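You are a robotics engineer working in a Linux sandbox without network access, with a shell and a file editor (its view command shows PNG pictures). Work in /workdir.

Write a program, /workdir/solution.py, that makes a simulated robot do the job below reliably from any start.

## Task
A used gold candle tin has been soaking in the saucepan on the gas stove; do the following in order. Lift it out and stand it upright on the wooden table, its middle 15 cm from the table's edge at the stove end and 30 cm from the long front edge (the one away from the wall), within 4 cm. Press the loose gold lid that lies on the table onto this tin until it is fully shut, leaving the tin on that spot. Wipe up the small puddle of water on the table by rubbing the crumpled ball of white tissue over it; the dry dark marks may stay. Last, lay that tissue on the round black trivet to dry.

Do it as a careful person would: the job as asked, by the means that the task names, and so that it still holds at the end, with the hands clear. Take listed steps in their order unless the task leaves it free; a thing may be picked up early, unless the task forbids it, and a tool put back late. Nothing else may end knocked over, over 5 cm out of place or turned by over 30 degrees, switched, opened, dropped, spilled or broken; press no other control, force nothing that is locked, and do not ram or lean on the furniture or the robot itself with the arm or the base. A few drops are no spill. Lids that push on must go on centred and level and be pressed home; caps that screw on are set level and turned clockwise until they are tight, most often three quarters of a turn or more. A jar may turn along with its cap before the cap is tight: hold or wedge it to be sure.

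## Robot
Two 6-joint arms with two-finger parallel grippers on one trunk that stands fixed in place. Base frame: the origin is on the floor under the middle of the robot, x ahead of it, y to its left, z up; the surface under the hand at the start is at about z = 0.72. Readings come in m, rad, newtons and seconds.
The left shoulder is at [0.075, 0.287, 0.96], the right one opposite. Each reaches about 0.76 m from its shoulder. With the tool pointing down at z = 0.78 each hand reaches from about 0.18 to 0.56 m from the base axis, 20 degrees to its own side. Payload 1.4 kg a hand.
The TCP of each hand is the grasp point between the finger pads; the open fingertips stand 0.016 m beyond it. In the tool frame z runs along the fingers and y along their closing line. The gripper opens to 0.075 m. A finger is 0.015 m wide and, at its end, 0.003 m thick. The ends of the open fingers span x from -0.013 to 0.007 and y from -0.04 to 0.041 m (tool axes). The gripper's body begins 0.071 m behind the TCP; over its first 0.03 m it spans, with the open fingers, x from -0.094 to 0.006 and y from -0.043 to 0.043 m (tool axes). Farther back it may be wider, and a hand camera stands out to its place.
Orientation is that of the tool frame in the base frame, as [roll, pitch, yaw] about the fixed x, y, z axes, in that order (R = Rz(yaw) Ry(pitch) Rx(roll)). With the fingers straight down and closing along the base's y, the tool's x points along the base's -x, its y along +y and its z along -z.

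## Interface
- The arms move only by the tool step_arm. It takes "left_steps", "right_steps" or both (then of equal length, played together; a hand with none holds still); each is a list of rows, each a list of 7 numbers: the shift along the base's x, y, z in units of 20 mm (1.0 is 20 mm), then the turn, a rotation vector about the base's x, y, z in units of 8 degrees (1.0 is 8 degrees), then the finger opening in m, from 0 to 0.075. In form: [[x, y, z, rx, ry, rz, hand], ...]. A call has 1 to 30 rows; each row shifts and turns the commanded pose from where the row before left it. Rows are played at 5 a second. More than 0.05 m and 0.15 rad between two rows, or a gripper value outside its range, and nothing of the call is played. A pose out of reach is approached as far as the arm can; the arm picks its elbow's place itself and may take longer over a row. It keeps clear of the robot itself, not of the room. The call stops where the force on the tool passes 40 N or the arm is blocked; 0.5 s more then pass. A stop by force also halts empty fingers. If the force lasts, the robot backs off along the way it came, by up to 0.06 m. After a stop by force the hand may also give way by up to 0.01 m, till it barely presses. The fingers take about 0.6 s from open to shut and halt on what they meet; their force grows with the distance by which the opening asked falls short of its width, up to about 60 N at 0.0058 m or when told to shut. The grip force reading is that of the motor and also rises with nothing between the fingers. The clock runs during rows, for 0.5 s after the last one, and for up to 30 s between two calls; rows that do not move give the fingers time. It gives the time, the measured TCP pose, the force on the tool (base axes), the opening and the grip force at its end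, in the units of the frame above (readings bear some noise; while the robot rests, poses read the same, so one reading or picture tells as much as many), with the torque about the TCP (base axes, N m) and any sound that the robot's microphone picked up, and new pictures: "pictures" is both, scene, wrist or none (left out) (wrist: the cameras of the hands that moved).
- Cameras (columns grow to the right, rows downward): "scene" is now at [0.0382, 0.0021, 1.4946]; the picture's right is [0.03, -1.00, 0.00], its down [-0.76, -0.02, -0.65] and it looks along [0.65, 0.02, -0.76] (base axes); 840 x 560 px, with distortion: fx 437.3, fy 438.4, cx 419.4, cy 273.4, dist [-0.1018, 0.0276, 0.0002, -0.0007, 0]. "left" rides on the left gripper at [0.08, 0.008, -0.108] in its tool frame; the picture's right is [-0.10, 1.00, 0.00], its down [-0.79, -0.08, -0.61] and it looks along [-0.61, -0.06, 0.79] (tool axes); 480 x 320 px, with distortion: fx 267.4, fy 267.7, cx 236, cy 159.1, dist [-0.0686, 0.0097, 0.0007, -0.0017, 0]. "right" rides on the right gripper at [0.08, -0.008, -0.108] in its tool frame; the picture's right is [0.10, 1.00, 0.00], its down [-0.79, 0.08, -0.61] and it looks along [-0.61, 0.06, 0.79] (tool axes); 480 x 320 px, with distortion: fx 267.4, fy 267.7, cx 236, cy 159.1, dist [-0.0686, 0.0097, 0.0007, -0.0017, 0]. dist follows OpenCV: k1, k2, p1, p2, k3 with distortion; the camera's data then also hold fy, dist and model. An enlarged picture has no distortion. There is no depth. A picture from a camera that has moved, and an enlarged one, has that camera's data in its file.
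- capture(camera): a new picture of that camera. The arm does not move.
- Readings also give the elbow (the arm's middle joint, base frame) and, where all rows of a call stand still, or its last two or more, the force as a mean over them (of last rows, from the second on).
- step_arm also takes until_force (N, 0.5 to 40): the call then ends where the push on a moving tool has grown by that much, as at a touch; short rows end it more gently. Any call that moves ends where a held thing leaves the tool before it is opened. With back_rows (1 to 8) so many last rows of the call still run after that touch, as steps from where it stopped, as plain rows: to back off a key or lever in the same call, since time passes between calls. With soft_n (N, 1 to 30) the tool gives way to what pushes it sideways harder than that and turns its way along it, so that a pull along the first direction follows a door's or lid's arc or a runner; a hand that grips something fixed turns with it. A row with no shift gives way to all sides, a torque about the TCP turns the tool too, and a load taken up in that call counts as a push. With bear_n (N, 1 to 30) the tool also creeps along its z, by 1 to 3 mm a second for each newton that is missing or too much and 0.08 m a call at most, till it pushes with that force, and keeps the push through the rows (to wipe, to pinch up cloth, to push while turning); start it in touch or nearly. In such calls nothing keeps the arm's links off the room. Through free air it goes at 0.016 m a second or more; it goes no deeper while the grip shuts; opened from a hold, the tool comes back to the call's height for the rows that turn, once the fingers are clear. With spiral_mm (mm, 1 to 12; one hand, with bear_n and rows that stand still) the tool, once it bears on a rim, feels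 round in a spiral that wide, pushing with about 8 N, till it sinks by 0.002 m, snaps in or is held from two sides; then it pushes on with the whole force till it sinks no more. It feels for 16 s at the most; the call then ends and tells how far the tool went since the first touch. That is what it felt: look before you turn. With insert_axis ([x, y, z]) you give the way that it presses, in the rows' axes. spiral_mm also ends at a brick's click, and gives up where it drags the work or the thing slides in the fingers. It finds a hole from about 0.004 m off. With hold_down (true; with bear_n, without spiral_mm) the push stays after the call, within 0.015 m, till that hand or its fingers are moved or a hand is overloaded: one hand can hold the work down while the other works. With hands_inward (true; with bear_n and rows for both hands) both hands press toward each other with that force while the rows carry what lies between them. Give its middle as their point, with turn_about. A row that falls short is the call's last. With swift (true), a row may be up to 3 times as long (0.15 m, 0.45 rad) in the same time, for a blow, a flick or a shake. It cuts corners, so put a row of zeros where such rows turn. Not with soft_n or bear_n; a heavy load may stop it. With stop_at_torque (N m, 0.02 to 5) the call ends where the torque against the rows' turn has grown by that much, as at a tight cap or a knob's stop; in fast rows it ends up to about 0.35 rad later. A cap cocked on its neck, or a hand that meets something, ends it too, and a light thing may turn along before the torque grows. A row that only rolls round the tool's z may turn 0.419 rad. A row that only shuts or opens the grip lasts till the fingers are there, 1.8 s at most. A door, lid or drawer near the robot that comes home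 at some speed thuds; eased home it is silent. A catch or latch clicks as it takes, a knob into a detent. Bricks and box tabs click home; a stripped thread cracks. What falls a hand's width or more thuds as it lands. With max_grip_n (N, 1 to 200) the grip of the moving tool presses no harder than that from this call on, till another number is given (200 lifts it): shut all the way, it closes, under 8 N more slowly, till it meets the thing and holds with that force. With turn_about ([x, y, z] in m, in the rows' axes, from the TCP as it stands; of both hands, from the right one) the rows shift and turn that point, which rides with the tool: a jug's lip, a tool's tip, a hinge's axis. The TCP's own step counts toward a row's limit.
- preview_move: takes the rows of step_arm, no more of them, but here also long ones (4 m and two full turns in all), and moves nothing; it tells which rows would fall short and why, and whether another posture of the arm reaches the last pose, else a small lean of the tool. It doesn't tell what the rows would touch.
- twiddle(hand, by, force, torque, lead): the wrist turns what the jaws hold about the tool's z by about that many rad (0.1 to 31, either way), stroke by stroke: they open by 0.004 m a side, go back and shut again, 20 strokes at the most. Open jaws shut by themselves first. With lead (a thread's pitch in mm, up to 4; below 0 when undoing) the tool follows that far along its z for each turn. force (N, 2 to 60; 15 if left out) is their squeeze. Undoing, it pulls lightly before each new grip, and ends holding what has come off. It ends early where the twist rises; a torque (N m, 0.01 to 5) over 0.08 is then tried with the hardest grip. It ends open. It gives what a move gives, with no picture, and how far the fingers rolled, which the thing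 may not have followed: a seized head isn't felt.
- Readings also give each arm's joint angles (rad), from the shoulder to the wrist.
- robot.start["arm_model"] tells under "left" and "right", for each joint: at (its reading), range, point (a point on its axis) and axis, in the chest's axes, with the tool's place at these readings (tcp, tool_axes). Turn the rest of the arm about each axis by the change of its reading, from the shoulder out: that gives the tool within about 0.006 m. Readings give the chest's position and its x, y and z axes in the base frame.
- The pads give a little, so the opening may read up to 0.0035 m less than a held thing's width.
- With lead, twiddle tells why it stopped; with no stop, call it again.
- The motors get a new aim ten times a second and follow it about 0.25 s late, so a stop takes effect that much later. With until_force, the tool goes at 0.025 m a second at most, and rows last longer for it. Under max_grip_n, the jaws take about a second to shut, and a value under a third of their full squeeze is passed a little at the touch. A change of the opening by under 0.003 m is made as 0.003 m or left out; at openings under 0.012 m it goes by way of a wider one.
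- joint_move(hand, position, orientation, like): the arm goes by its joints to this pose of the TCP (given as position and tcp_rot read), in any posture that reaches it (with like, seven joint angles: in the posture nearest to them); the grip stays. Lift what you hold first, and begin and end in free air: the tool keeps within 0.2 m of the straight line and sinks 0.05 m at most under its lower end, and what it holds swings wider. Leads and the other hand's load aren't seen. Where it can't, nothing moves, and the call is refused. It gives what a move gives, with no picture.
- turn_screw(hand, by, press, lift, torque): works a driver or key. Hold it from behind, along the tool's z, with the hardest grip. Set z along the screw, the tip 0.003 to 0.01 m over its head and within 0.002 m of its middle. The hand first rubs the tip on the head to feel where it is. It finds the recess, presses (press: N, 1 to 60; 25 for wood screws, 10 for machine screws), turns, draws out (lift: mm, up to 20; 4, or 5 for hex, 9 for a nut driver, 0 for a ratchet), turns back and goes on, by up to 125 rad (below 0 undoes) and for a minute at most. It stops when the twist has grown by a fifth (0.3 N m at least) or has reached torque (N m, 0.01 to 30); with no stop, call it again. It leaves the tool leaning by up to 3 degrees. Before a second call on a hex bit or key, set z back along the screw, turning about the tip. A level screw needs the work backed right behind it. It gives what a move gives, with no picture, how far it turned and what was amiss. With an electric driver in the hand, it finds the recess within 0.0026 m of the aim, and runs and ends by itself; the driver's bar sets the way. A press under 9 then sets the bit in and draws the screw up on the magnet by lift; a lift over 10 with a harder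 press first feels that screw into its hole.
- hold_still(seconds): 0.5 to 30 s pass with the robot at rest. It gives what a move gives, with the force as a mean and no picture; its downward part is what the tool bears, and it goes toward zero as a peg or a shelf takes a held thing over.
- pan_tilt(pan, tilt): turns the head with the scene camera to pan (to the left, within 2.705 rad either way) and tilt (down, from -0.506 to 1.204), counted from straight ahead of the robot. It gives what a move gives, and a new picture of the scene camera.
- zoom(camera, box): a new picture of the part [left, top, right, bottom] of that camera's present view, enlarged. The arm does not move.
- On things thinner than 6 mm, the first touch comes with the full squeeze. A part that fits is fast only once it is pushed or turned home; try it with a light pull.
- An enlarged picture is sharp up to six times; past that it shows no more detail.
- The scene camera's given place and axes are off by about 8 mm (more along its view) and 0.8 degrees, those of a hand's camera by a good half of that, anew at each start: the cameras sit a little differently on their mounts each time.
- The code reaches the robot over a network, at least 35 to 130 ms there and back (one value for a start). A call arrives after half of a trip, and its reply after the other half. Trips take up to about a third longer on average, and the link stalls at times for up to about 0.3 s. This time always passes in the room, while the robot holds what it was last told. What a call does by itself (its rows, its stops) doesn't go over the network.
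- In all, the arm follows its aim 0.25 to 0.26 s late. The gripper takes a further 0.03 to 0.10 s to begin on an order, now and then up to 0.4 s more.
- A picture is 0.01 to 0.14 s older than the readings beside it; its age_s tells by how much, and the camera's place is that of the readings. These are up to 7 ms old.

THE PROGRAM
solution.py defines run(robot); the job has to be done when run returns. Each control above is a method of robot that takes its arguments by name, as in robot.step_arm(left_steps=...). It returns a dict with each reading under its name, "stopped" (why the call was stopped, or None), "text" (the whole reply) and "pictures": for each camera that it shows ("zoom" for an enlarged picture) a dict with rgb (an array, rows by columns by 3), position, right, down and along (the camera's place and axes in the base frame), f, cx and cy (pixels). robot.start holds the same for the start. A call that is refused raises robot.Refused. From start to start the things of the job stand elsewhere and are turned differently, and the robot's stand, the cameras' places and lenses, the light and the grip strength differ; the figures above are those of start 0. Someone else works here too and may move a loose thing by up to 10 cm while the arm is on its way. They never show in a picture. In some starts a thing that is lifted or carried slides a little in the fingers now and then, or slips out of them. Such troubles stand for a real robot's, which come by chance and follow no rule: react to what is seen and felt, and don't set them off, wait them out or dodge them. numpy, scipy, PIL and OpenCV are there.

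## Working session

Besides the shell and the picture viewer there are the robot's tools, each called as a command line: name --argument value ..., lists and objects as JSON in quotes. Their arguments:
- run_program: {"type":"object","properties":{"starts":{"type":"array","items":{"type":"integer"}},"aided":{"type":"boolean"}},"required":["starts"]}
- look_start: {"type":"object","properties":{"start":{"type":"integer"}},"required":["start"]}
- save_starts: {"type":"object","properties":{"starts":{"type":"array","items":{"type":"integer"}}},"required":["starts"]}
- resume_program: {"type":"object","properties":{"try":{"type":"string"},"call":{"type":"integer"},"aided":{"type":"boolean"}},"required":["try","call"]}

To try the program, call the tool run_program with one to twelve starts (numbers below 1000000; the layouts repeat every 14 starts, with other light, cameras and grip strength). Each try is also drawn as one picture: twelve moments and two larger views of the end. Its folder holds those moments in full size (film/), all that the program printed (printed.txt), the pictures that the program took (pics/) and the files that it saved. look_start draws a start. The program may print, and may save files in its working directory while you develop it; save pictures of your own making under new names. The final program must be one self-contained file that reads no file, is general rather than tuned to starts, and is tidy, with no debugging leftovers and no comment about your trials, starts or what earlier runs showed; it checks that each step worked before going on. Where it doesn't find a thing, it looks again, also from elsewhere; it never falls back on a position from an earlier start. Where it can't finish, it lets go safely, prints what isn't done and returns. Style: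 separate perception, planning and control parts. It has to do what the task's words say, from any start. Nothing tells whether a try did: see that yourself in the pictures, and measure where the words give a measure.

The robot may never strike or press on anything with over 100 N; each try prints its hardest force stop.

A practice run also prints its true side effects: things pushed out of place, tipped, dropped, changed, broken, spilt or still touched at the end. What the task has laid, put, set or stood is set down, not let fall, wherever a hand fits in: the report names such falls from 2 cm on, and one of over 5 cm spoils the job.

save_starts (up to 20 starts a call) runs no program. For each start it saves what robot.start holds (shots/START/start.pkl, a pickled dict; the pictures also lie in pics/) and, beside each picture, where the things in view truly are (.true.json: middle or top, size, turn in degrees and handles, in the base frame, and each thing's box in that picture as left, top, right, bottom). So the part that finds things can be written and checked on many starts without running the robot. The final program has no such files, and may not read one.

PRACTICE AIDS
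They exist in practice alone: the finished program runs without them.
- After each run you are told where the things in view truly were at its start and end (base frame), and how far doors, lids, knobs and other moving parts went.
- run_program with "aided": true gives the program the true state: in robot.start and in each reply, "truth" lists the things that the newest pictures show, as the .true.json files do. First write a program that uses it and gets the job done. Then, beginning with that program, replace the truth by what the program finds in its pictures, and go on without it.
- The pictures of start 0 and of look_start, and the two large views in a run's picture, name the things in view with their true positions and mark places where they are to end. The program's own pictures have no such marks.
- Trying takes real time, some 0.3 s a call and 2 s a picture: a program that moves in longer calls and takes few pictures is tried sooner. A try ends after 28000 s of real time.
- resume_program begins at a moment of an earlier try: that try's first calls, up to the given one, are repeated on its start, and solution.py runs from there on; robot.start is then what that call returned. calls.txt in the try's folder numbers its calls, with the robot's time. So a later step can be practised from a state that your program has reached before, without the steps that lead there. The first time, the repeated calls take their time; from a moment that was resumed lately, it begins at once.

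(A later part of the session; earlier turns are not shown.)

```bash
cd /workdir && cat src/d_kin.py src/e_ctl.py
```

```text
# ----------------------------------------------------------------------------------------------
# Planning
# ----------------------------------------------------------------------------------------------

class Kinematics:
    """One arm's six moving joints, from the shoulder to the wrist."""

    ELBOW = 2

    def __init__(self, model, chest):
        limits = np.array(model["range"])
        self.moving = np.flatnonzero(limits[:, 1] > limits[:, 0])
        self.low, self.high = limits[self.moving].T
        self.zero = np.array(model["at"])[self.moving]
        self.points = np.array(model["point"])[self.moving] + chest
        self.axes = unit(np.array(model["axis"])[self.moving])
        self.tcp = np.array(model["tcp"]) + chest
        self.tool = Rotation.from_matrix(np.array(model["tool_axes"]).T).as_matrix()

    def forward(self, joints):
        """The tool's place and axes, and their change with each joint."""
        rotation, shift, points, axes = np.eye(3), np.zeros(3), [], []
        for point, axis, step in zip(self.points, self.axes, turn(self.axes * (joints - self.zero)[:, None])):
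            points.append(rotation @ point + shift)
            axes.append(rotation @ axis)
            rotation = rotation @ step
            shift = points[-1] - rotation @ point
        place = rotation @ self.tcp + shift
        return place, rotation @ self.tool, np.c_[np.cross(axes, place - np.array(points)), axes].T

    def inverse(self, place, axes, seed, margin=-0.03):
        """Joint angles for the pose that keep the margin from their limits, or None."""
        joints = np.array(seed, float)
        for _ in range(40):
            here, facing, jacobian = self.forward(joints)
            miss = np.r_[place - here, rotvec(axes @ facing.T)]
            if np.abs(miss).max() < 2e-5:
                fits = np.all(joints >= self.low + margin) and np.all(joints <= self.high - margin)
                return joints if fits else None
            step = np.linalg.solve(jacobian.T @ jacobian + 1e-5 * np.eye(6), jacobian.T @ miss)
            joints = np.clip(joints + step / max(1.0, np.abs(step).max() / 0.4), self.low - 0.03, self.high + 0.03)
        return None

    def bearing(self, place):
        """The heading from the shoulder to the place."""
        return float(np.arctan2(*(place - self.points[0])[1::-1]))

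    def solve(self, place, axes, margin=0.05):
        """Joint angles for the pose in the elbow-up posture, or None."""
        swing = self.zero[0] + self.axes[0, 2] * (self.bearing(place) - self.bearing(self.points[3]))
        return self.inverse(place, axes, [swing, 0.7, 1.5, 0.6, np.pi / 2, 0.0], margin)


def hand_outline():
    """Points on the open fingers, and on the gripper's body and camera, in the tool frame."""
    share = np.linspace(0, 1, 9)[:, None]
    fingers = [np.array(tip) * (1 - share) + np.array(base) * share
               for tip, base in (((0.007, 0.041, 0.016), (0.007, 0.06, -0.071)),
                                 ((-0.007, 0.041, 0.016), (-0.094, 0.08, -0.071)))]
    body = [(x, y, -0.071) for x in np.linspace(-0.094, 0.006, 5) for y in np.linspace(0, 0.075, 4)]
    stalk = [(x, 0.015, -0.101) for x in np.linspace(0.006, 0.089, 7)]
    camera = [(x, y, z) for x, z in ((0.07, -0.095), (0.089, -0.101), (0.102, -0.119)) for y in (0.0, 0.02)]
    return [np.r_[half, half * [1, -1, 1]] for half in (np.vstack(fingers), np.array(body + stalk + camera))]


class Obstacles:
    """What stands in the hand's way, as upright columns given by their tops."""

    FINGERS, BODY = hand_outline()

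    def __init__(self, tops):
        self.tops = np.vstack([np.zeros((1, 3))] + list(tops))

    def clearance(self, place, axes):
        """How far the hand in this pose stays from the columns, and its body from the table."""
        body = place + self.BODY @ axes.T
        apart = np.r_[body, place + self.FINGERS @ axes.T][:, None] - self.tops[
            np.linalg.norm((self.tops - place)[:, :2], axis=1) < 0.2]
        apart[..., 2] = np.maximum(apart[..., 2], 0)
        return float(np.linalg.norm(apart, axis=-1).min(initial=body[:, 2].min() - TABLE_Z))


def disc(centre, radius):
    """Points that fill a level disc."""
    return np.vstack([Ring(centre, UP, r).points(int(r / 0.0015) + 3) for r in np.arange(radius, 0, -0.012)])


def pan_tops(pan):
    strip = pan.rim.centre + pan.handle * np.arange(PAN_RADIUS, HANDLE_END + 0.005, 0.008)[:, None]
    return np.vstack([Ring(pan.rim.centre, UP, PAN_RADIUS + r).points(72) for r in (-0.005, 0.005)]
                     + [strip + np.cross(UP, pan.handle) * offset for offset in (-0.015, 0.0, 0.015)])


def best_yaw(kinematics, obstacles, place, rise, tilt):
    """The cost and heading of the best way to stand at the place and rise above it with this tilt."""
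    bearing = kinematics.bearing(place)
    options = []
    for swing in np.radians(np.arange(-50, 51, 5)):
        clearance = obstacles.clearance(place, tool_axes(bearing + swing, tilt))
        options.append((max(0.0, (0.022 - clearance) / 0.005) ** 2 + (swing / 0.6) ** 2, bearing + swing))
    best = np.inf, bearing
    for cost, yaw in sorted(options):
        if cost >= best[0]:
            break
        low, high = (kinematics.solve(place + UP * h, tool_axes(yaw, tilt)) for h in (-0.01, rise))
        if low is not None and high is not None and high[kinematics.ELBOW] > 0.35:
            best = min(best, (cost + max(0.0, (1.1 - low[kinematics.ELBOW]) / 0.2) ** 2, yaw))
        elif abs(yaw - bearing) < 0.01:
            break
    return best


def plan_postures(kinematics, obstacles, stations, tilts=np.radians(np.arange(20, 53, 2))):
    """One tilt and a heading for each (place, rise): clear of things, and short of the arm's full stretch."""
    plans = []
    for tilt in tilts:
        costs, yaws = zip(*(best_yaw(kinematics, obstacles, place, rise, tilt) for place, rise in stations))
        plans.append((sum(costs) + (tilt / 0.5) ** 2, tilt, yaws))
    cost, tilt, yaws = min(plans)
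    if not np.isfinite(cost):
        raise Setback(f"the hand does not reach {stations[0][0].round(2)}")
    return tilt, yaws


def free_place(kinematics, table, taken):
    """A place on the table within easy reach that is as far as can be from the taken points."""
    places = np.array([at_height(kinematics.points[0], TABLE_Z) + reach * heading(yaw)
                       for reach in np.arange(0.28, 0.5, 0.02) for yaw in np.arange(-1.2, 1.2, 0.06)])
    places = places[table.holds(places, 0.07)]
    room = np.linalg.norm((places[:, None] - taken)[..., :2], axis=-1).min(1)
    return places[room.argmax()]


def wiping_strokes(water, yaw, margin):
    """The turning points of strokes that run to and fro over the wet points and a margin round them."""
    ahead, aside = heading(yaw), heading(yaw + np.pi / 2)
    near, far = (water @ ahead).min() - margin, (water @ ahead).max() + margin
    right, left = (water @ aside).min() - margin, (water @ aside).max() + margin
    lanes = np.linspace(near, far, int((far - near) / 0.011) + 2)
    return [lane * ahead + end * aside for i, lane in enumerate(lanes) for end in (right, left)[::(-1) ** i]]


# ----------------------------------------------------------------------------------------------
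# Control
# ----------------------------------------------------------------------------------------------

class Link:
    """The robot's controls, remembering the newest readings."""

    def __init__(self, robot):
        self.robot = robot
        self.readings = robot.start
        self.sounds = ""

    def call(self, control, **arguments):
        try:
            reply = getattr(self.robot, control)(**arguments)
        except self.robot.Refused as refusal:
            raise Setback(f"{control} was refused: {refusal}") from refusal
        self.sounds += str(reply.get("heard") or "")
        if "left_position" in reply:
            self.readings = reply
        return reply


class Arm:
    """One soft arm. Each joint trails its aim by a friction band, which is learnt and made up for."""

    ROW_SHIFT, ROW_TURN = 0.02, np.radians(8)
    BAND = np.array([0.002, 0.014, 0.010, 0.009, 0.003, 0.002])
    STIFFNESS = np.array([80.0, 80.0, 80.0, 40.0, 20.0, 20.0])
    LEAST_STEP = np.array([0.0004, 0.0008, 0.0012, 0.0015, 0.0015, 0.002])

    def __init__(self, link, side):
        self.link, self.side = link, side
        start = link.readings
        self.kinematics = Kinematics(start["arm_model"][side], np.array(start["chest position"]))
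        self.aim = self.pose()
        self.sag, self.band = np.zeros(6), self.BAND.copy()
        self.opening = OPEN
        place, axes = self.pose()
        camera = View(start["pictures"][side])
        self.lens = start["pictures"][side]
        self.camera_place, self.camera_axes = (camera.position - place) @ axes, camera.axes @ axes
        self.calibrated = False

    def read(self, name):
        return np.array(self.link.readings[f"{self.side}_{name}"], float)

    def pose(self):
        return self.read("position"), Rotation.from_euler("xyz", self.read("tcp_rot")).as_matrix()

    def gap(self):
        return float(self.read("finger_gap"))

    def joints(self):
        read = self.read("joint angles")[self.kinematics.moving]
        matched = self.kinematics.inverse(*self.pose(), read)
        return read if matched is None else matched

    def play(self, aims, **options):
        """Plays one row for each aimed pose; tells why the arm stopped, if it did."""
        rows = []
        for place, axes in aims:
            shift, swing = place - self.aim[0], rotvec(axes @ self.aim[1].T)
            parts = int(max(np.linalg.norm(shift) / 0.045, np.linalg.norm(swing) / 0.14)) + 1
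            row = np.r_[shift / self.ROW_SHIFT, swing / self.ROW_TURN] / parts
            rows += [row.tolist() + [self.opening]] * parts
            self.aim = place, axes
        for first in range(0, len(rows), 30):
            reply = self.link.call("step_arm", **{f"{self.side}_steps": rows[first:first + 30]}, **options)
            if reply["stopped"]:
                self.aim, self.sag = self.pose(), np.zeros(6)
                return reply["stopped"]
        return None

    def move(self, place, axes, speed=0.12, straight=True, free=True):
        """Takes the tool to the pose, on a straight line or else by the shortest way of its joints."""
        here, facing = self.pose()
        start = self.joints()
        goal = self.kinematics.inverse(place, axes, start) if straight else self.kinematics.solve(place, axes, 0.0)
        if goal is None:
            raise Setback(f"the {self.side} hand does not reach {place.round(3)}")
        swing = rotvec(axes @ facing.T)
        count = int(max(np.linalg.norm(place - here), 0.2 * np.linalg.norm(swing)) / (0.2 * speed)) + 1
        shares = np.linspace(0, 1, count + 1 + (count > 2))
        if count > 2:
            shares = 0.5 * shares + 0.25 * (1 - np.cos(np.pi * shares))
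        path = [start]
        for share in shares[1:]:
            point = start + share * (goal - start)
            if straight:
                exact = self.kinematics.inverse(here + share * (place - here), turn(share * swing) @ facing, point)
                point = point if exact is None else exact
            path.append(point)
        steps = np.diff(path, axis=0)
        ways = np.sign(steps) * (np.abs(steps) * len(steps) > self.LEAST_STEP)
        aims = np.array(path) + self.sag + self.band * np.vstack([ways[:1], ways])
        stopped = self.play([self.kinematics.forward(aim)[:2] for aim in aims])
        if free and not stopped:
            self.learn_friction(aims[-1], start, ways[-1], steps[-1] * len(steps))
        return stopped

    def learn_friction(self, aim, start, ways, pace):
        reached = self.joints()
        surprise = aim - reached - self.sag - self.band * ways
        slid = ((reached - start) * ways > 0.003) & (np.abs(pace) > 0.003)
        short = (surprise * ways > 0) & (ways != 0)
        surprise = np.clip(surprise, -0.03, 0.03) * np.where(slid, 1.0, 0.5 * short)
        self.sag += 0.35 * surprise
        self.band = np.clip(self.band + 0.1 * surprise * ways, 0.3 * self.BAND, 2.5 * self.BAND)

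    def go(self, place, axes, speed=0.12, straight=True, within=None):
        """A move through free air; with within, it is trimmed until the tool reads that near."""
        for _ in range(4):
            stopped = self.move(place, axes, speed, straight)
            if stopped:
                raise Setback(f"the {self.side} arm stopped: {stopped}")
            if within is None or np.linalg.norm(self.pose()[0] - place) < within:
                return

    def shift(self, by, speed=0.08):
        place, axes = self.pose()
        self.go(place + by, axes, speed)

    def touch_down(self, depth):
        """Lowers the tool in small steps until it rests on something, and takes the load off it."""
        start, axes = self.pose()
        heights = [start[2]]
        for drop in np.arange(0.008, depth + 0.016, 0.004):
            stopped = self.move(start - UP * drop, axes, 0.03, free=False)
            heights.append(self.pose()[0][2])
            if stopped:
                raise Setback(f"the {self.side} arm stopped: {stopped}")
            if len(heights) > 3 and heights[-4] - heights[-1] < 0.003 and heights[-1] > start[2] - drop + 0.008:
                self.relax()
                return
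        raise Setback(f"the {self.side} hand felt nothing under it")

    def bearing_aim(self, joints, force):
        """The aim with which the tool, resting on something at these joints, pushes with the force."""
        torques = self.kinematics.forward(joints)[2][:3].T @ force
        stretch = torques / self.STIFFNESS
        return self.kinematics.forward(joints + self.sag + stretch + np.clip(stretch, -self.band, self.band))[:2]

    def relax(self):
        """Takes the load off the joints without moving the tool."""
        self.play([self.kinematics.forward(self.joints() + self.sag)[:2]])

    def fingers(self, opening, **options):
        self.opening = opening
        self.play([self.aim] * 4, **options)
        return self.gap()

    def mounted(self, picture):
        place, axes = self.pose()
        return View(picture, place + axes @ self.camera_place, self.camera_axes @ axes.T)

    def look(self, points=None, margin=0.3):
        """The hand camera's picture, enlarged round the points if any are given."""
        if points is None:
            return self.mounted(self.link.call("capture", camera=self.side)["pictures"][self.side])
        box = self.mounted(self.lens).box_around(points, margin)
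        return self.mounted(self.link.call("zoom", camera=self.side, box=box)["pictures"]["zoom"])

    def calibrate_camera(self):
        """Finds how the hand camera sits on its mount, from the open fingertips."""
        place, axes = self.pose()
        corners = np.array([[x, y, TIP[2]] for x in (0.02, -0.016) for y in (-0.058, 0.058)])
        view = self.look(place + corners @ axes.T, 0.0)
        view.position, view.axes = self.camera_place, self.camera_axes
        found = camera_from_fingertips(view, self.gap())
        if found is not None and np.linalg.norm(found - self.camera_place) < 0.018:
            self.camera_place, self.calibrated = found, True
        return self.calibrated
```

```bash
cd /workdir && ls dev runs && cat dev/mk.sh dev/devwrap.py dev/e4.py dev/e6.py
```

```text
dev:
a.png
b.png
base.py
crop.py
devwrap.py
e1.py
e10.py
e10a.py
e11.py
e2.py
e3.py
e4.py
e5.py
e6.py
e7.py
e8.py
e9.py
jl.py
kin.py
m0.png
m1.png
m2.png
m3.png
mk.sh
mont.py
show.py
summ.py
sv.py
t.py
util.py
wbase.py
wet.py

runs:
002_start0
003_start0
004_start0
005_start0
006_start0
007_start0
008_start0
009_start0
010_start1
010_start10
010_start11
010_start12
010_start2
010_start3
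010_start4
010_start5
010_start6
010_start7
010_start8
010_start9
011_start0
012_start0
013_start0
014_start0
015_start0
016_start0
017_start0
018_start0
019_start0
020_start0
021_start0
022_start0
#!/bin/bash
cd /workdir; cat src/[a-e]_*.py dev/devwrap.py dev/$1.py > solution.py; python3 -m py_compile solution.py

# ---- development only ----
import pickle as _pk
class _Log:
    def __init__(s,robot):
        s.r=robot; s.start=robot.start; s.Refused=robot.Refused; s.n=0; s.truth={}; s._t(robot.start)
        _pk.dump(('start',{},robot.start),open('log.pkl','wb'))
    def _t(s,o):
        for t in o.get('truth',[]) or []:
            if t['name']=='tin lid' and abs(t['size'][0]-0.071)>1e-4: continue
            s.truth[t['name']]=t
    def __getattr__(s,name):
        f=getattr(s.r,name)
        def g(**kw):
            out=f(**kw); s.n+=1; s._t(out)
            with open('log.pkl','ab') as h: _pk.dump((name,kw,out),h)
            if out.get('stopped'): print(s.n,'STOPPED',out['stopped'])
            for l in out.get('text','').split('\n'):
                if 'sound' in l or 'hear' in l or 'micro' in l: print(s.n,l)
            return out
        return g
np.set_printoptions(linewidth=200,suppress=True,precision=4)
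def tr(b,*names):
    for n in names:
        t=b.truth[n]; print('   truth',n,t['centre'],'tilt',t.get('tilt'),t.get('foot_top_z'))
def servo(b,arm,ring,edges,yaw,tilt,fwd,heights,name):
    across=0.025
    for k,h in enumerate(heights):
        v=arm.look(ring.points(12),0.7 if k==0 else 0.3)
        ring=fit_ring(v,edges(v,ring.centre),ring,across,across,0.08 if k==0 else 0.03); across=0.008
        C=align(UP,ring.normal); R=C@tool_axes(yaw,tilt)
        p,Rm=arm.pose(); F=C@turn(UP*yaw)
        print(b.n,name,'sup',round(ring.support,2),'c',ring.centre,'n',np.degrees(ring.normal[:2]).round(1),'ring-tcp (fwd,lat,up)',((ring.centre-p)@F*1e3).round(1),'rot',np.degrees(rotvec(R@Rm.T)).round(1))
        if h is None: break
        tgt=ring.centre+F@np.array([-fwd,0,h])
        arm.go(tgt,R,0.06)
        print('      err',((arm.pose()[0]-tgt)@F*1e3).round(1),'sag',(arm.sag*1e3).round(),'band',(arm.band*1e3).round())
    return ring
def run(robot):
    b=_Log(robot); link=Link(b); L,Rr=Arm(link,'left'),Arm(link,'right'); r=np.radians
    L.go(np.array([0.26,0.48,0.99]),tool_axes(r(20),r(10)),0.2,False)
    Rr.go(np.array([0.24,-0.52,0.99]),tool_axes(r(-30),r(10)),0.2,False)
    link.call('pan_tilt',pan=-0.1,tilt=1.0)
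    tin=np.array(b.truth['used tin']['centre'])+[0,0,0.027]; lid=np.array(b.truth['tin lid']['centre'])+[0,0,0.006]
    spot=np.array(b.truth['table middle']['top'])+[-0.156,0.085,0]
    ys=L.kinematics.bearing(spot)
    for tilt in r(np.arange(22,40,2)):
        q=L.kinematics.solve(spot+UP*0.13,tool_axes(ys,tilt))
        if q is not None and q[2]>0.6: break
    print('tilt',np.degrees(tilt))
    L.go(spot+UP*0.2-0.05*heading(ys),tool_axes(ys,tilt),0.2,False)
    L.go(spot+UP*0.1-0.04*heading(ys),tool_axes(ys,tilt))
    print(L.camera_place,L.calibrate_camera(),L.camera_place)
    L.go(spot+UP*0.2-0.05*heading(ys),tool_axes(ys,tilt))
    yt=L.kinematics.bearing(tin)
    L.go(at_height(tin,0.92),tool_axes(yt,tilt),0.2,False)
    L.go(tin+UP*0.065,tool_axes(yt,tilt))
    ring=servo(b,L,Ring(tin,UP,RIM_RADIUS),rim_edges,yt,tilt,0.003,[0.04,0.026,0.024,-0.010,None],'tin')
    print('gap',L.fingers(0.0,max_grip_n=25),L.read('grip_force')); tr(b,'used tin')
    p,R=L.pose(); L.go(p+UP*0.115,R,0.08)
    rel=(ring.centre-p)@R; nrel=ring.normal@R; p,R=L.pose()
    ring=servo(b,L,Ring(p+R@rel,R@nrel,RIM_RADIUS),rim_edges,yt,tilt,0,[None],'held'); tr(b,'used tin')
    L.go(spot+UP*0.18-0.02*heading(ys),tool_axes(ys,tilt),0.12,False)
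    L.go(spot+UP*0.075,tool_axes(ys,tilt),0.1); link.call('capture',camera='scene'); tr(b,'used tin'); print(L.pose()[0],L.read('ft_force'))
    print(L.move(spot+UP*0.02,tool_axes(ys,tilt),0.02,until_force=6)); print(link.readings['text'])
    link.call('capture',camera='scene'); tr(b,'used tin')
    L.play([L.aim]*3); print(L.pose()[0],L.read('ft_force'))
    L.fingers(OPEN); print(L.pose()[0],L.read('ft_force'))
    p,R=L.pose(); L.go(p+UP*0.06,R,0.05); link.call('capture',camera='scene'); tr(b,'used tin')
    L.go(spot+UP*0.2-0.05*heading(ys),tool_axes(ys,tilt))
    L.go(np.array([0.26,0.48,0.99]),tool_axes(r(20),r(10)),0.2,False)
    v=View(link.call('capture',camera='scene')['pictures']['scene']); tr(b,'used tin')
    link.call('zoom',camera='scene',box=v.box_around(Ring(spot+UP*0.04,UP,0.06).points(8)))
    yl=Rr.kinematics.bearing(lid)+r(25)
    for tilt in r(np.arange(26,48,2)):
        q=Rr.kinematics.solve(lid+UP*0.06,tool_axes(yl,tilt))
        if q is not None and q[2]>0.6: break
    print('tilt',np.degrees(tilt))
    c=spot+[0.0,-0.12,0.1]
    Rr.go(c+UP*0.08,tool_axes(r(0),r(15)),0.2,False); Rr.go(c,tool_axes(r(0),r(15)))
    print(Rr.camera_place,Rr.calibrate_camera(),Rr.camera_place)
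    Rr.go(lid+UP*0.12-0.03*heading(yl),tool_axes(yl,tilt),0.15,False)
    Rr.go(lid+UP*0.065-0.005*heading(yl),tool_axes(yl,tilt))
    ring=servo(b,Rr,Ring(lid,UP,LID_RADIUS),lambda v,c:lid_edges(v),yl,tilt,0.005,[0.04,0.026,0.024,0.007,None],'lid')
    print('gap',Rr.fingers(0.0,max_grip_n=25),Rr.read('grip_force')); 
    ring=servo(b,Rr,ring,lambda v,c:lid_edges(v),yl,tilt,0.005,[None],'lid gripped'); tr(b,'tin lid')
    p,R=Rr.pose(); Rr.go(p+UP*0.04,R,0.05)
    rel=(ring.centre-p)@R; nrel=ring.normal@R; p,R=Rr.pose()
    ring=servo(b,Rr,Ring(p+R@rel,R@nrel,LID_RADIUS),lambda v,c:lid_edges(v),yl,tilt,0,[None],'held'); tr(b,'tin lid')
    print('in tool',(ring.centre-p)@R,ring.normal@R)
    Rr.go(p+UP*0.06,R)
    tin=np.array(b.truth['used tin']['centre'])+[0,0,0.027]; yt=Rr.kinematics.bearing(tin)
    for h in (0.08,0.06,0.045):
        Rr.go(tin+UP*h,tool_axes(yt,tilt),0.1); Rr.look(np.r_[Ring(tin,UP,0.05).points(8),Ring(tin+UP*h,UP,0.045).points(8)],0.1); tr(b,'tin lid','used tin')
    link.call('zoom',camera='scene',box=v.box_around(Ring(spot+UP*0.06,UP,0.06).points(8)))
def run(robot):
    b=_Log(robot); now=robot.start
    old=_pk.load(open('/workdir/runs/005_start0/log.pkl','rb'))[2]
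    b.start=old; link=Link(b); A=Arm(link,'right'); link.readings=now; A.aim=A.pose(); A.opening=0.0; r=np.radians
    A.camera_place=np.array([0.0827,-0.0128,-0.1179]); A.sag=np.array([0,-3,-7,8,0,-2])*1e-3
    yaw=A.kinematics.bearing(A.pose()[0]); F=turn(UP*yaw)
    held=Ring(np.array([-0.0008,0.0006,0.0101]),unit(np.array([-0.4399,0.0125,-0.898])),LID_RADIUS)
    rim=Ring(np.array([0.443,-0.092,0.774]),UP,RIM_RADIUS)
    def truth():
        l,t=b.truth['tin lid'],b.truth['used tin']; return (np.array(l['centre'])-t['centre']-UP*0.033)@F*1e3
    def lidnow():
        p,R=A.pose(); return Ring(p+R@held.centre,R@held.normal,LID_RADIUS)
    def est():
        l=lidnow(); return (l.centre-l.normal*LID_HEIGHT-rim.centre)@(align(UP,rim.normal)@F)*1e3
    def goal(h,off):
        l=lidnow(); p,R=A.pose(); C=align(l.normal,rim.normal); R=C@R
        return rim.centre+rim.normal*(h+LID_HEIGHT)+F@off-R@held.centre,R
    def see(across,lean,tag):
        nonlocal rim,held
        v=A.look(np.r_[rim.points(12),lidnow().points(12)],0.15); p,R=A.pose()
        rim=fit_ring(v,rim_edges(v,rim.centre),rim,across,across,lean)
        l=fit_ring(v,lid_edges(v,None),lidnow(),0.003,0.003,0.03); held=Ring((l.centre-p)@R,l.normal@R,LID_RADIUS)
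        print(b.n,tag,'rim',rim.centre,np.degrees(rim.normal[:2]).round(1),round(rim.support,2),'held',held.centre,np.degrees(held.normal[:2]).round(1),round(l.support,2),'est',est().round(1),'true',truth().round(1))
    offs=[(0,0),(0,1.5),(0,-2),(0,2.5),(2,0),(-2,0),(3,0),(-3,0),(1,1),(0,0)]
    for i,o in enumerate(offs):
        off=np.array([o[0],o[1],0])*1e-3
        A.go(*goal(0.042,off),0.05); see(0.012,0.05,'h42')
        A.go(*goal(0.022,off),0.05); see(0.003,0.003,'h22')
        for k in range(5):
            A.go(*goal(0.005,off),0.04); e=est()
            print('     trim',e.round(1))
            if np.hypot(e[0]-o[0],e[1]-o[1])<0.8 and e[2]<8: break
        A.look(np.r_[rim.points(12),lidnow().points(12)],0.15); print('   hover est',est().round(1),'true',truth().round(1))
        s=A.sag.copy(),A.band.copy()
        A.move(*goal(-0.006,off),0.02); A.sag,A.band=s
        link.call('capture',camera='right'); print('RESULT',o,'est',est().round(1),'true',truth().round(1),A.read('ft_force'),b.truth['used tin']['centre'])
        p,R=A.pose(); A.go(p+UP*0.02,R,0.03)
```

```bash
cd /workdir && cat dev/e7.py; echo ------; cat dev/e9.py; echo -----; cat dev/e10a.py dev/e10.py; echo ----; cat dev/e11.py; echo; cat dev/sv.py dev/show.py dev/wet.py
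```

```text
def run(robot):
    b=_Log(robot); link=Link(b); L,Rr=Arm(link,'left'),Arm(link,'right'); r=np.radians
    L.go(np.array([0.26,0.48,0.99]),tool_axes(r(20),r(10)),0.2,False)
    Rr.go(np.array([0.24,-0.52,0.99]),tool_axes(r(-30),r(10)),0.2,False)
    v=View(link.call('pan_tilt',pan=-0.1,tilt=1.0)['pictures']['scene'])
    T=b.truth
    link.call('zoom',camera='scene',box=v.box_around(Ring(np.array(T['used tin']['centre'])+[0,0,0.04],UP,0.11).points(8)))
    link.call('zoom',camera='scene',box=v.box_around(Ring(np.array(T['tin lid']['centre']),UP,0.06).points(8)))
    link.call('zoom',camera='scene',box=v.box_around(Ring(np.array(T['crumpled tissue']['centre']),UP,0.06).points(8)))
    link.call('zoom',camera='scene',box=v.box_around(Ring(np.array(T['table middle']['top'])+[-0.14,-0.05,0],UP,0.08).points(8)))
    print({k:t.get('centre',t.get('top')) for k,t in T.items()})
------
def run(robot):
    b=_Log(robot); now=robot.start
    old=_pk.load(open('/workdir/runs/011_start0/log.pkl','rb'))[2]
    b.start=old; link=Link(b); A=Arm(link,'right'); link.readings=now; A.aim=A.pose(); r=np.radians
    v=View(link.call('capture',camera='scene')['pictures']['scene'])
    def tr(tag):
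        t=b.truth['crumpled tissue']; print(b.n,tag,'tcp',A.pose()[0],'gap',A.gap(),'F',A.read('ft_force'),t['centre'],t['top_z'],t['lies_open'])
    def shot(P,tag):
        link.call('zoom',camera='scene',box=v.box_around(Ring(P,UP,0.06).points(8))); link.call('capture',camera='right'); tr(tag)
    P=np.array([0.658,-0.157,0.73]); yaw=r(13.5); tilt=r(40); R=tool_axes(yaw,tilt); H=heading(yaw)
    A.go(P+UP*0.025-0.005*H,R,0.05); A.touch_down(0.04); shot(P,'touched')
    A.fingers(0.0,max_grip_n=20); shot(P,'pinched')
    z0=A.pose()[0][2]
    A.shift(UP*0.04); shot(P,'lifted')
    W=np.array([0.416,-0.228,0.72]); yw=A.kinematics.bearing(W); R=tool_axes(yw,tilt); H=heading(yw); S=heading(yw+np.pi/2)
    A.go(at_height(W,z0+0.04),R,0.12)
    A.go(at_height(W-0.05*S,z0+0.015),R); A.touch_down(0.04); z=A.pose()[0][2]; shot(W,'on table')
    for k in range(4):
        A.move(at_height(W+0.05*S*(-1)**k,z+0.004),R,0.06); tr('stroke')
    A.shift(UP*0.04); A.shift(-0.12*S+0.1*H); shot(W,'aside')
-----
TILT,LIFT,OFF=42,0.002,-0.03
def run(robot):
    b=_Log(robot); now=robot.start
    old=_pk.load(open('/workdir/runs/011_start0/log.pkl','rb'))[2]
    b.start=old; link=Link(b); A=Arm(link,'right'); link.readings=now; A.aim=A.pose(); r=np.radians; A.opening=0.0
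    v=View(link.call('capture',camera='scene')['pictures']['scene'])
    W=np.array([0.416,-0.228,0.72])
    def tr(tag):
        t=b.truth['crumpled tissue']; print(b.n,tag,'tcp',A.pose()[0],'gap',A.gap(),'F',A.read('ft_force'),t['centre'],t['top_z'],t['lies_open'])
    def shot(P,tag):
        link.call('zoom',camera='scene',box=v.box_around(Ring(P,UP,0.09).points(8))); link.call('capture',camera='right'); tr(tag)
    tilt,lift,off=r(TILT),LIFT,OFF
    yw=A.kinematics.bearing(W); R=tool_axes(yw,tilt); H=heading(yw); S=heading(yw+np.pi/2); C=W-off*H
    A.go(at_height(C,0.78),R,0.12)
    for k in range(3):
        pts=wiping_strokes(Ring(C,UP,0.025).points(8),yw,0.012)[::-1]
        A.go(at_height(pts[0],0.752),R); A.touch_down(0.04); z=A.pose()[0][2]
        if k==0: shot(W,'on table')
        A.move(A.pose()[0]+UP*lift,R,0.03); zs=[]
        for p in pts[1:]:
            A.move(at_height(p,z+lift),R,0.06); zs.append(A.pose()[0][2]-z)
        print((np.array(zs)*1e3).round())
        A.shift(UP*0.04); A.go(at_height(W-0.14*S+0.1*H,0.79),R); shot(W,'aside')
def run(robot):
    b=_Log(robot); now=robot.start
    old=_pk.load(open('/workdir/runs/011_start0/log.pkl','rb'))[2]
    b.start=old; link=Link(b); A=Arm(link,'right'); link.readings=now; A.aim=A.pose(); r=np.radians; A.opening=0.0
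    v=View(link.call('capture',camera='scene')['pictures']['scene'])
    W=np.array([0.416,-0.228,0.72])
    def tr(tag):
        t=b.truth['crumpled tissue']; print(b.n,tag,'tcp',A.pose()[0],'gap',A.gap(),'F',A.read('ft_force'),t['centre'],t['top_z'],t['lies_open'])
    def shot(P,tag):
        link.call('zoom',camera='scene',box=v.box_around(Ring(P,UP,0.09).points(8))); link.call('capture',camera='right'); tr(tag)
    tilt,lift,off=r(TILT),LIFT,OFF
    yw=A.kinematics.bearing(W); R=tool_axes(yw,tilt); H=heading(yw); S=heading(yw+np.pi/2); C=W-off*H
    A.go(at_height(C,0.78),R,0.12)
    for k in range(4):
        pts=wiping_strokes(Ring(C,UP,0.025).points(8),yw,0.012)[::-1]
        A.go(at_height(pts[0],0.752),R); A.touch_down(0.04); z=A.pose()[0][2]
        if k==0: shot(W,'on table')
        A.move(A.pose()[0]+UP*lift,R,0.03); zs=[]
        for p in pts[1:]:
            A.move(at_height(p,z+lift),R,0.06); zs.append(A.pose()[0][2]-z)
        print((np.array(zs)*1e3).round())
        A.shift(UP*0.04); A.go(at_height(W-0.14*S+0.1*H,0.79),R); shot(W,'aside')
----
def setup(robot):
    global b,link,A,v,W,r,yw,H,S
    b=_Log(robot); now=robot.start
    old=_pk.load(open('/workdir/runs/011_start0/log.pkl','rb'))[2]
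    b.start=old; link=Link(b); A=Arm(link,'right'); link.readings=now; A.aim=A.pose(); r=np.radians; A.opening=0.0
    v=View(link.call('capture',camera='scene')['pictures']['scene'])
    W=np.array([0.416,-0.228,0.72]); yw=A.kinematics.bearing(W); H=heading(yw); S=heading(yw+np.pi/2)
def tr(tag):
    t=b.truth['crumpled tissue']; print(b.n,tag,'tcp',A.pose()[0],'gap',A.gap(),'F',A.read('ft_force'),t['centre'],t['top_z'],t['lies_open'])
def shot(P,tag,hand=True):
    link.call('zoom',camera='scene',box=v.box_around(Ring(P,UP,0.07).points(8)))
    if hand: link.call('capture',camera='right')
    tr(tag)
def run(robot):
    setup(robot); R=tool_axes(yw,r(15))
    for k in range(3):
        for i in range(3): link.call('hold_still',seconds=30)
        shot(W,'waited',False)
    for k in range(3):
        pts=wiping_strokes(Ring(W,UP,0.04).points(8),yw+(np.pi/2 if k==1 else 0),0.02)[::-1]
        A.go(at_height(pts[0],0.79),R); A.go(at_height(pts[0],0.75),R,0.04); A.touch_down(0.03); z=A.pose()[0][2]
        for p in pts[1:]: A.move(at_height(p,z+0.001),R,0.12)
        A.shift(UP*0.07,0.04); A.go(np.array([0.52,-0.42,0.82]),R); shot(W,'wiped',False)
    link.call('hold_still',seconds=30); link.call('hold_still',seconds=30); shot(W,'waited',False)

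import sys; sys.path.insert(0,'/workdir/dev')
from util import load,save,draw
import glob
src=''.join(open(f).read()+'\n' for f in sorted(glob.glob('/workdir/src/[abc]*.py')))
exec(src)
np.set_printoptions(linewidth=200,suppress=True,precision=4)
def truths(L):
    T={}
    for l in L:
        for t in l[2].get('truth',[]) or []:
            if t['name']=='tin lid' and abs(t['size'][0]-0.071)>1e-4: continue
            T[t['name']]=t
    return T
def surveys():
    for s in range(1,13):
        L=load(f'010_start{s}'); yield s,L,truths(L)
import sys
from util import *
# show.py run cols width n...   (n: call numbers, or a:b for a range)
L=load(sys.argv[1]); cols,w=int(sys.argv[2]),int(sys.argv[3]); ims=[]; ns=[]
for a in sys.argv[4:] or ['0:']:
    ns+=list(range(len(L)))[slice(*[int(x) if x else None for x in a.split(':')])] if ':' in a else [int(a)]
for n in ns:
    for c,p in (L[n][2].get('pictures') or {}).items():
        im=cv2.resize(p['rgb'],(w,w*2//3),interpolation=cv2.INTER_AREA); cv2.putText(im,str(n),(4,16),0,0.55,(0,255,0),1); ims.append(im)
save('/workdir/dev/a.png',ims,cols)
from sv import *
def wetpic(pic,tag,c=(0.416,-0.228),half=0.07,size=360):
    v=View(pic); pitch=2*half/size; t=TopView(v,np.array([c[0],c[1],0.72]),half,pitch)
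    px=v.project(t.points).astype(np.float32); m=cv2.remap(v.rgb,px[...,0],px[...,1],cv2.INTER_LINEAR)
    im=np.clip((m-np.median(m,(0,1)))*3+128,0,255).astype(np.uint8)[::-1,::-1].copy()
    a=((t.tint[...,1]>0.18)&(t.tint[...,1]<0.5)&t.seen).sum()*pitch**2*1e4
    cv2.putText(im,f'{tag} {a:.1f}',(4,16),0,0.55,(255,255,0),1); return im
def wetpics(items,cols=4,**k):
    save('a.png',[wetpic(load(r)[n][2]['pictures']['zoom'],f'{r[:3]}:{n}',**k) for r,n in items],cols)
```

View /workdir/start0/pics/000_scene.png

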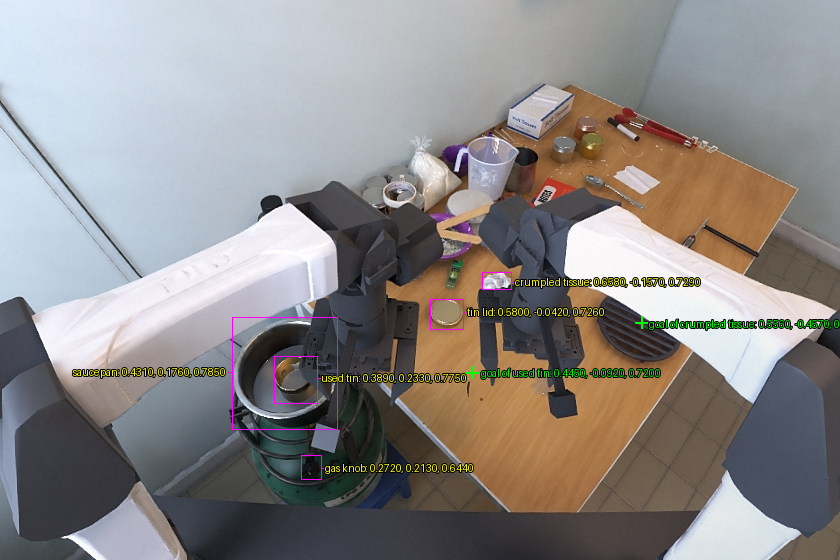

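```bash
cd /workdir && ls runs/005_start0 runs/010_start1 runs/022_start0 && cat runs/005_start0/printed.txt | head -80; for r in runs/*; do echo $r $(stat -c %y $r/calls.txt 2>/dev/null | cut -c1-19) $(tail -1 $r/calls.txt | cut -c1-60); done
```

```text
runs/005_start0:
calls.txt
film
film.png
log.pkl
pics
printed.txt
solution.py

runs/010_start1:
calls.txt
film
film.png
log.pkl
pics
printed.txt
solution.py

runs/022_start0:
calls.txt
film
film.png
log.pkl
pics
printed.txt
solution.py
tilt 22.0
[ 0.0796  0.0091 -0.1092] True [ 0.0782  0.0105 -0.1035]
10 tin sup 0.9 c [0.3889 0.2277 0.7978] n [-0.2  3.3] ring-tcp (fwd,lat,up) [  1.2  -0.6 -64.7] rot [-3.3 -0.7  0. ]
      err [-1.6 -1.1 -1.9] sag [-2. -7. -2.  2. -1. -3.] band [ 3. 12. 11.  7.  5.  4.]
12 tin sup 0.82 c [0.3897 0.2309 0.7993] n [0.  3.2] ring-tcp (fwd,lat,up) [  5.    4.3 -36.5] rot [-0.  -0.1  0.3]
      err [-0.   0.3  0.3] sag [-1. -7. -1.  0. -1. -0.] band [ 2. 12. 11.  8.  5.  3.]
14 tin sup 0.81 c [0.3894 0.2318 0.7989] n [0.2 3.2] ring-tcp (fwd,lat,up) [  2.6   0.5 -26.6] rot [0.1 0.1 0.2]
      err [-0.3 -0.3  0.6] sag [-1. -4. -2.  0. -1.  0.] band [ 2. 13. 10.  8.  5.  3.]
16 tin sup 0.82 c [0.3892 0.2318 0.7992] n [0.3 3.1] ring-tcp (fwd,lat,up) [  3.1   0.1 -24.4] rot [0.1 0.2 0. ]
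      err [-1.2 -0.2 -0.3] sag [-2. -2. -8.  5. -1. -1.] band [ 2. 14.  8.  6.  5.  3.]
18 tin sup 0.86 c [0.389  0.2314 0.7991] n [0.3 3. ] ring-tcp (fwd,lat,up) [ 4.1 -0.2 10.2] rot [ 0.1  0.2 -0. ]
gap 0.0663 22.6
   truth used tin [0.389, 0.233, 0.775] tilt 0 [0.748, 0.802]
21 held sup 0.79 c [0.3925 0.2311 0.9179] n [-0.1  3.3] ring-tcp (fwd,lat,up) [ 6.2 -0.3 11.1] rot [-0.   0.1 -0.1]
   truth used tin [0.391, 0.232, 0.893] tilt 0 [0.866, 0.92]
   truth used tin [0.451, -0.094, 0.77] tilt 5 [0.739, 0.801]
[ 0.4444 -0.0923  0.7938] [-6.7  6.7 -0.4]
25 STOPPED stopped in row 2 (left hand): the force on the tool changed by as much as was asked; the commanded pose now lies on the row's line, as far along as the tool got
stopped in row 2 (left hand): the force on the tool changed by as much as was asked; the commanded pose now lies on the row's line, as far along as the tool got
time: 41.2
left_position: [0.4453, -0.0912, 0.7923]
left_tcp_rot: [-3.14, 0.38, 2.349]
left_ft_force: [-4.2, 4.1, 0.2]
left_moment: [-0.04, -0.08, 0.0]
left_finger_gap: 0.065
left_grip_force: 23.3
left_joint angles: [0.792, 1.087, 0.0, 0.927, 0.747, 1.569, 0.0]
left_elbow: [0.2379, 0.1189, 1.0831]
right_position: [0.2388, -0.5206, 0.9896]
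right_tcp_rot: [-3.135, 0.178, 2.614]
right_ft_force: [0.4, -0.4, -0.5]
right_moment: [-0.01, 0.0, 0.05]
right_finger_gap: 0.075
right_grip_force: 0.0
right_joint angles: [-0.869, 0.045, 0.0, 1.726, 1.201, 1.517, -0.337]
right_elbow: [0.0811, -0.3238, 1.224]
left joints allow a turn about the tool's z of: [2.094, -2.094]
chest position: [-0.0001, -0.0, 0.96]
chest axes: [[1.0, 0.0, 0.0], [0.0, 1.0, 0.0], [0.0, 0.0, 1.0]]
head pan, tilt: [-0.101, 1.0]
stopped in row 2 (left hand): the force on the tool changed by as much as was asked; the commanded pose now lies on the row's line, as far along as the tool got
   truth used tin [0.451, -0.093, 0.768] tilt 5 [0.737, 0.799]
[ 0.4446 -0.0907  0.7923] [-0.4  0.6 -0.8]
[ 0.4441 -0.0902  0.7924] [-3.7  3.6 -1.1]
   truth used tin [0.443, -0.092, 0.747] tilt 0 [0.72, 0.774]
   truth used tin [0.443, -0.092, 0.747] tilt 0 [0.72, 0.774]
tilt 26.0
[ 0.0798 -0.0075 -0.1079] True [ 0.0827 -0.0128 -0.1179]
40 lid sup 0.97 c [ 0.5819 -0.0377  0.7271] n [0.3 0.1] ring-tcp (fwd,lat,up) [  8.6   2.6 -71.7] rot [-0.1  1.  -0.1]
      err [ 1.1 -1.2  1.6] sag [ 1.  3. -4.  4. -7. -4.] band [ 1. 12.  6. 10.  6.  4.]
42 lid sup 0.96 c [ 0.5816 -0.0374  0.7282] n [ 0.4 -0. ] ring-tcp (fwd,lat,up) [  4.    1.5 -40.5] rot [0.1 0.3 0. ]
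      err [-1.1  1.8 -3.3] sag [ 1.  1. -7.  4. -8. -4.] band [ 1. 11.  5. 10.  6.  4.]
44 lid sup 0.91 c [ 0.5817 -0.0376  0.728 ] n [0.4 0.1] ring-tcp (fwd,lat,up) [  6.   -1.9 -22.9] rot [ 0.2 -0.3 -0.1]
      err [ 5.  -1.9  5. ] sag [ 0.  1. 11.  2. -8. -4.] band [ 1. 11.  3. 11.  6.  4.]
46 lid sup 0.95 c [ 0.5822 -0.0385  0.7277] n [ 0.3 -0. ] ring-tcp (fwd,lat,up) [ -0.5   0.9 -29.3] rot [-0.2  0.7  0.1]
      err [-0.5  1.5  3. ] sag [ 1.  7.  8. -2. -3. -4.] band [ 1. 13.  3. 12.  4.  4.]
48 lid sup 0.48 c [ 0.5821 -0.0379  0.7276] n [2.  0.9] ring-tcp (fwd,lat,up) [ 6.1 -1.1 -9.9] rot [-1.2  1.4 -0.1]
gap 0.0692 22.6
50 lid gripped sup 0.77 c [ 0.5803 -0.0373  0.7287] n [0.4 0.3] ring-tcp (fwd,lat,up) [ 5.2  0.6 -8.6] rot [-0.7 -0.2 -0.2]
   truth tin lid [0.578, -0.041, 0.726] tilt 0 [0.72, 0.732]
52 held sup 0.74 c [ 0.573  -0.0403  0.7575] n [1.8 0.9] ring-tcp (fwd,lat,up) [ 5.2  0.7 -8.7] rot [-0.5 -0.5 -0.2]
   truth tin lid [0.571, -0.044, 0.753] tilt 2 [0.746, 0.761]
in tool [-0.0008  0.0006  0.0101] [-0.4399  0.0125 -0.898 ]
   truth tin lid [0.448, -0.09, 0.846] tilt 1 [0.839, 0.853]
   truth used tin [0.443, -0.092, 0.747] tilt 0 [0.72, 0.774]
   truth tin lid [0.442, -0.093, 0.82] tilt 1 [0.814, 0.827]
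   truth used tin [0.443, -0.092, 0.747] tilt 0 [0.72, 0.774]
   truth tin lid [0.444, -0.092, 0.808] tilt 1 [0.801, 0.814]
   truth used tin [0.443, -0.092, 0.747] tilt 0 [0.72, 0.774]
runs/002_start0 1970-01-01 00:00:00 28 33.0 s preview_move
runs/003_start0 1970-01-01 00:00:00 11 14.6 s zoom
runs/004_start0 1970-01-01 00:00:00 108 51.5 s zoom
runs/005_start0 1970-01-01 00:00:00 60 79.8 s zoom
runs/006_start0 1970-01-01 00:00:00 39 38.0 s step_arm
runs/007_start0 1970-01-01 00:00:00 98 105.6 s zoom
runs/008_start0 1970-01-01 00:00:00 88 98.8 s zoom
runs/009_start0 1970-01-01 00:00:00 151 164.1 s step_arm
runs/010_start1 1970-01-01 00:00:00 7 6.5 s zoom
runs/010_start10 1970-01-01 00:00:00 7 6.0 s zoom
runs/010_start11 1970-01-01 00:00:00 7 8.9 s zoom
runs/010_start12 1970-01-01 00:00:00 7 8.5 s zoom
runs/010_start2 1970-01-01 00:00:00 7 8.9 s zoom
runs/010_start3 1970-01-01 00:00:00 7 6.6 s zoom
runs/010_start4 1970-01-01 00:00:00 7 6.6 s zoom
runs/010_start5 1970-01-01 00:00:00 7 7.9 s zoom
runs/010_start6 1970-01-01 00:00:00 7 8.3 s zoom
runs/010_start7 1970-01-01 00:00:00 7 8.8 s zoom
runs/010_start8 1970-01-01 00:00:00 7 9.1 s zoom
runs/010_start9 1970-01-01 00:00:00 7 6.7 s zoom
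runs/011_start0 1970-01-01 00:00:00 71 87.1 s capture
runs/012_start0 1970-01-01 00:00:00 46 64.4 s capture
runs/013_start0 1970-01-01 00:00:00 145 206.2 s capture
runs/014_start0 1970-01-01 00:00:00 116 165.1 s capture
runs/015_start0 1970-01-01 00:00:00 79 226.6 s capture
runs/016_start0 1970-01-01 00:00:00 197 266.6 s capture
runs/017_start0 1970-01-01 00:00:00 57 177.6 s capture
runs/018_start0 1970-01-01 00:00:00 109 376.0 s capture
runs/019_start0 1970-01-01 00:00:00 119 391.6 s zoom
runs/020_start0 1970-01-01 00:00:00 19 28.8 s zoom
runs/021_start0 1970-01-01 00:00:00 201 564.5 s capture
runs/022_start0 1970-01-01 00:00:00 319 1054.1 s zoom
```

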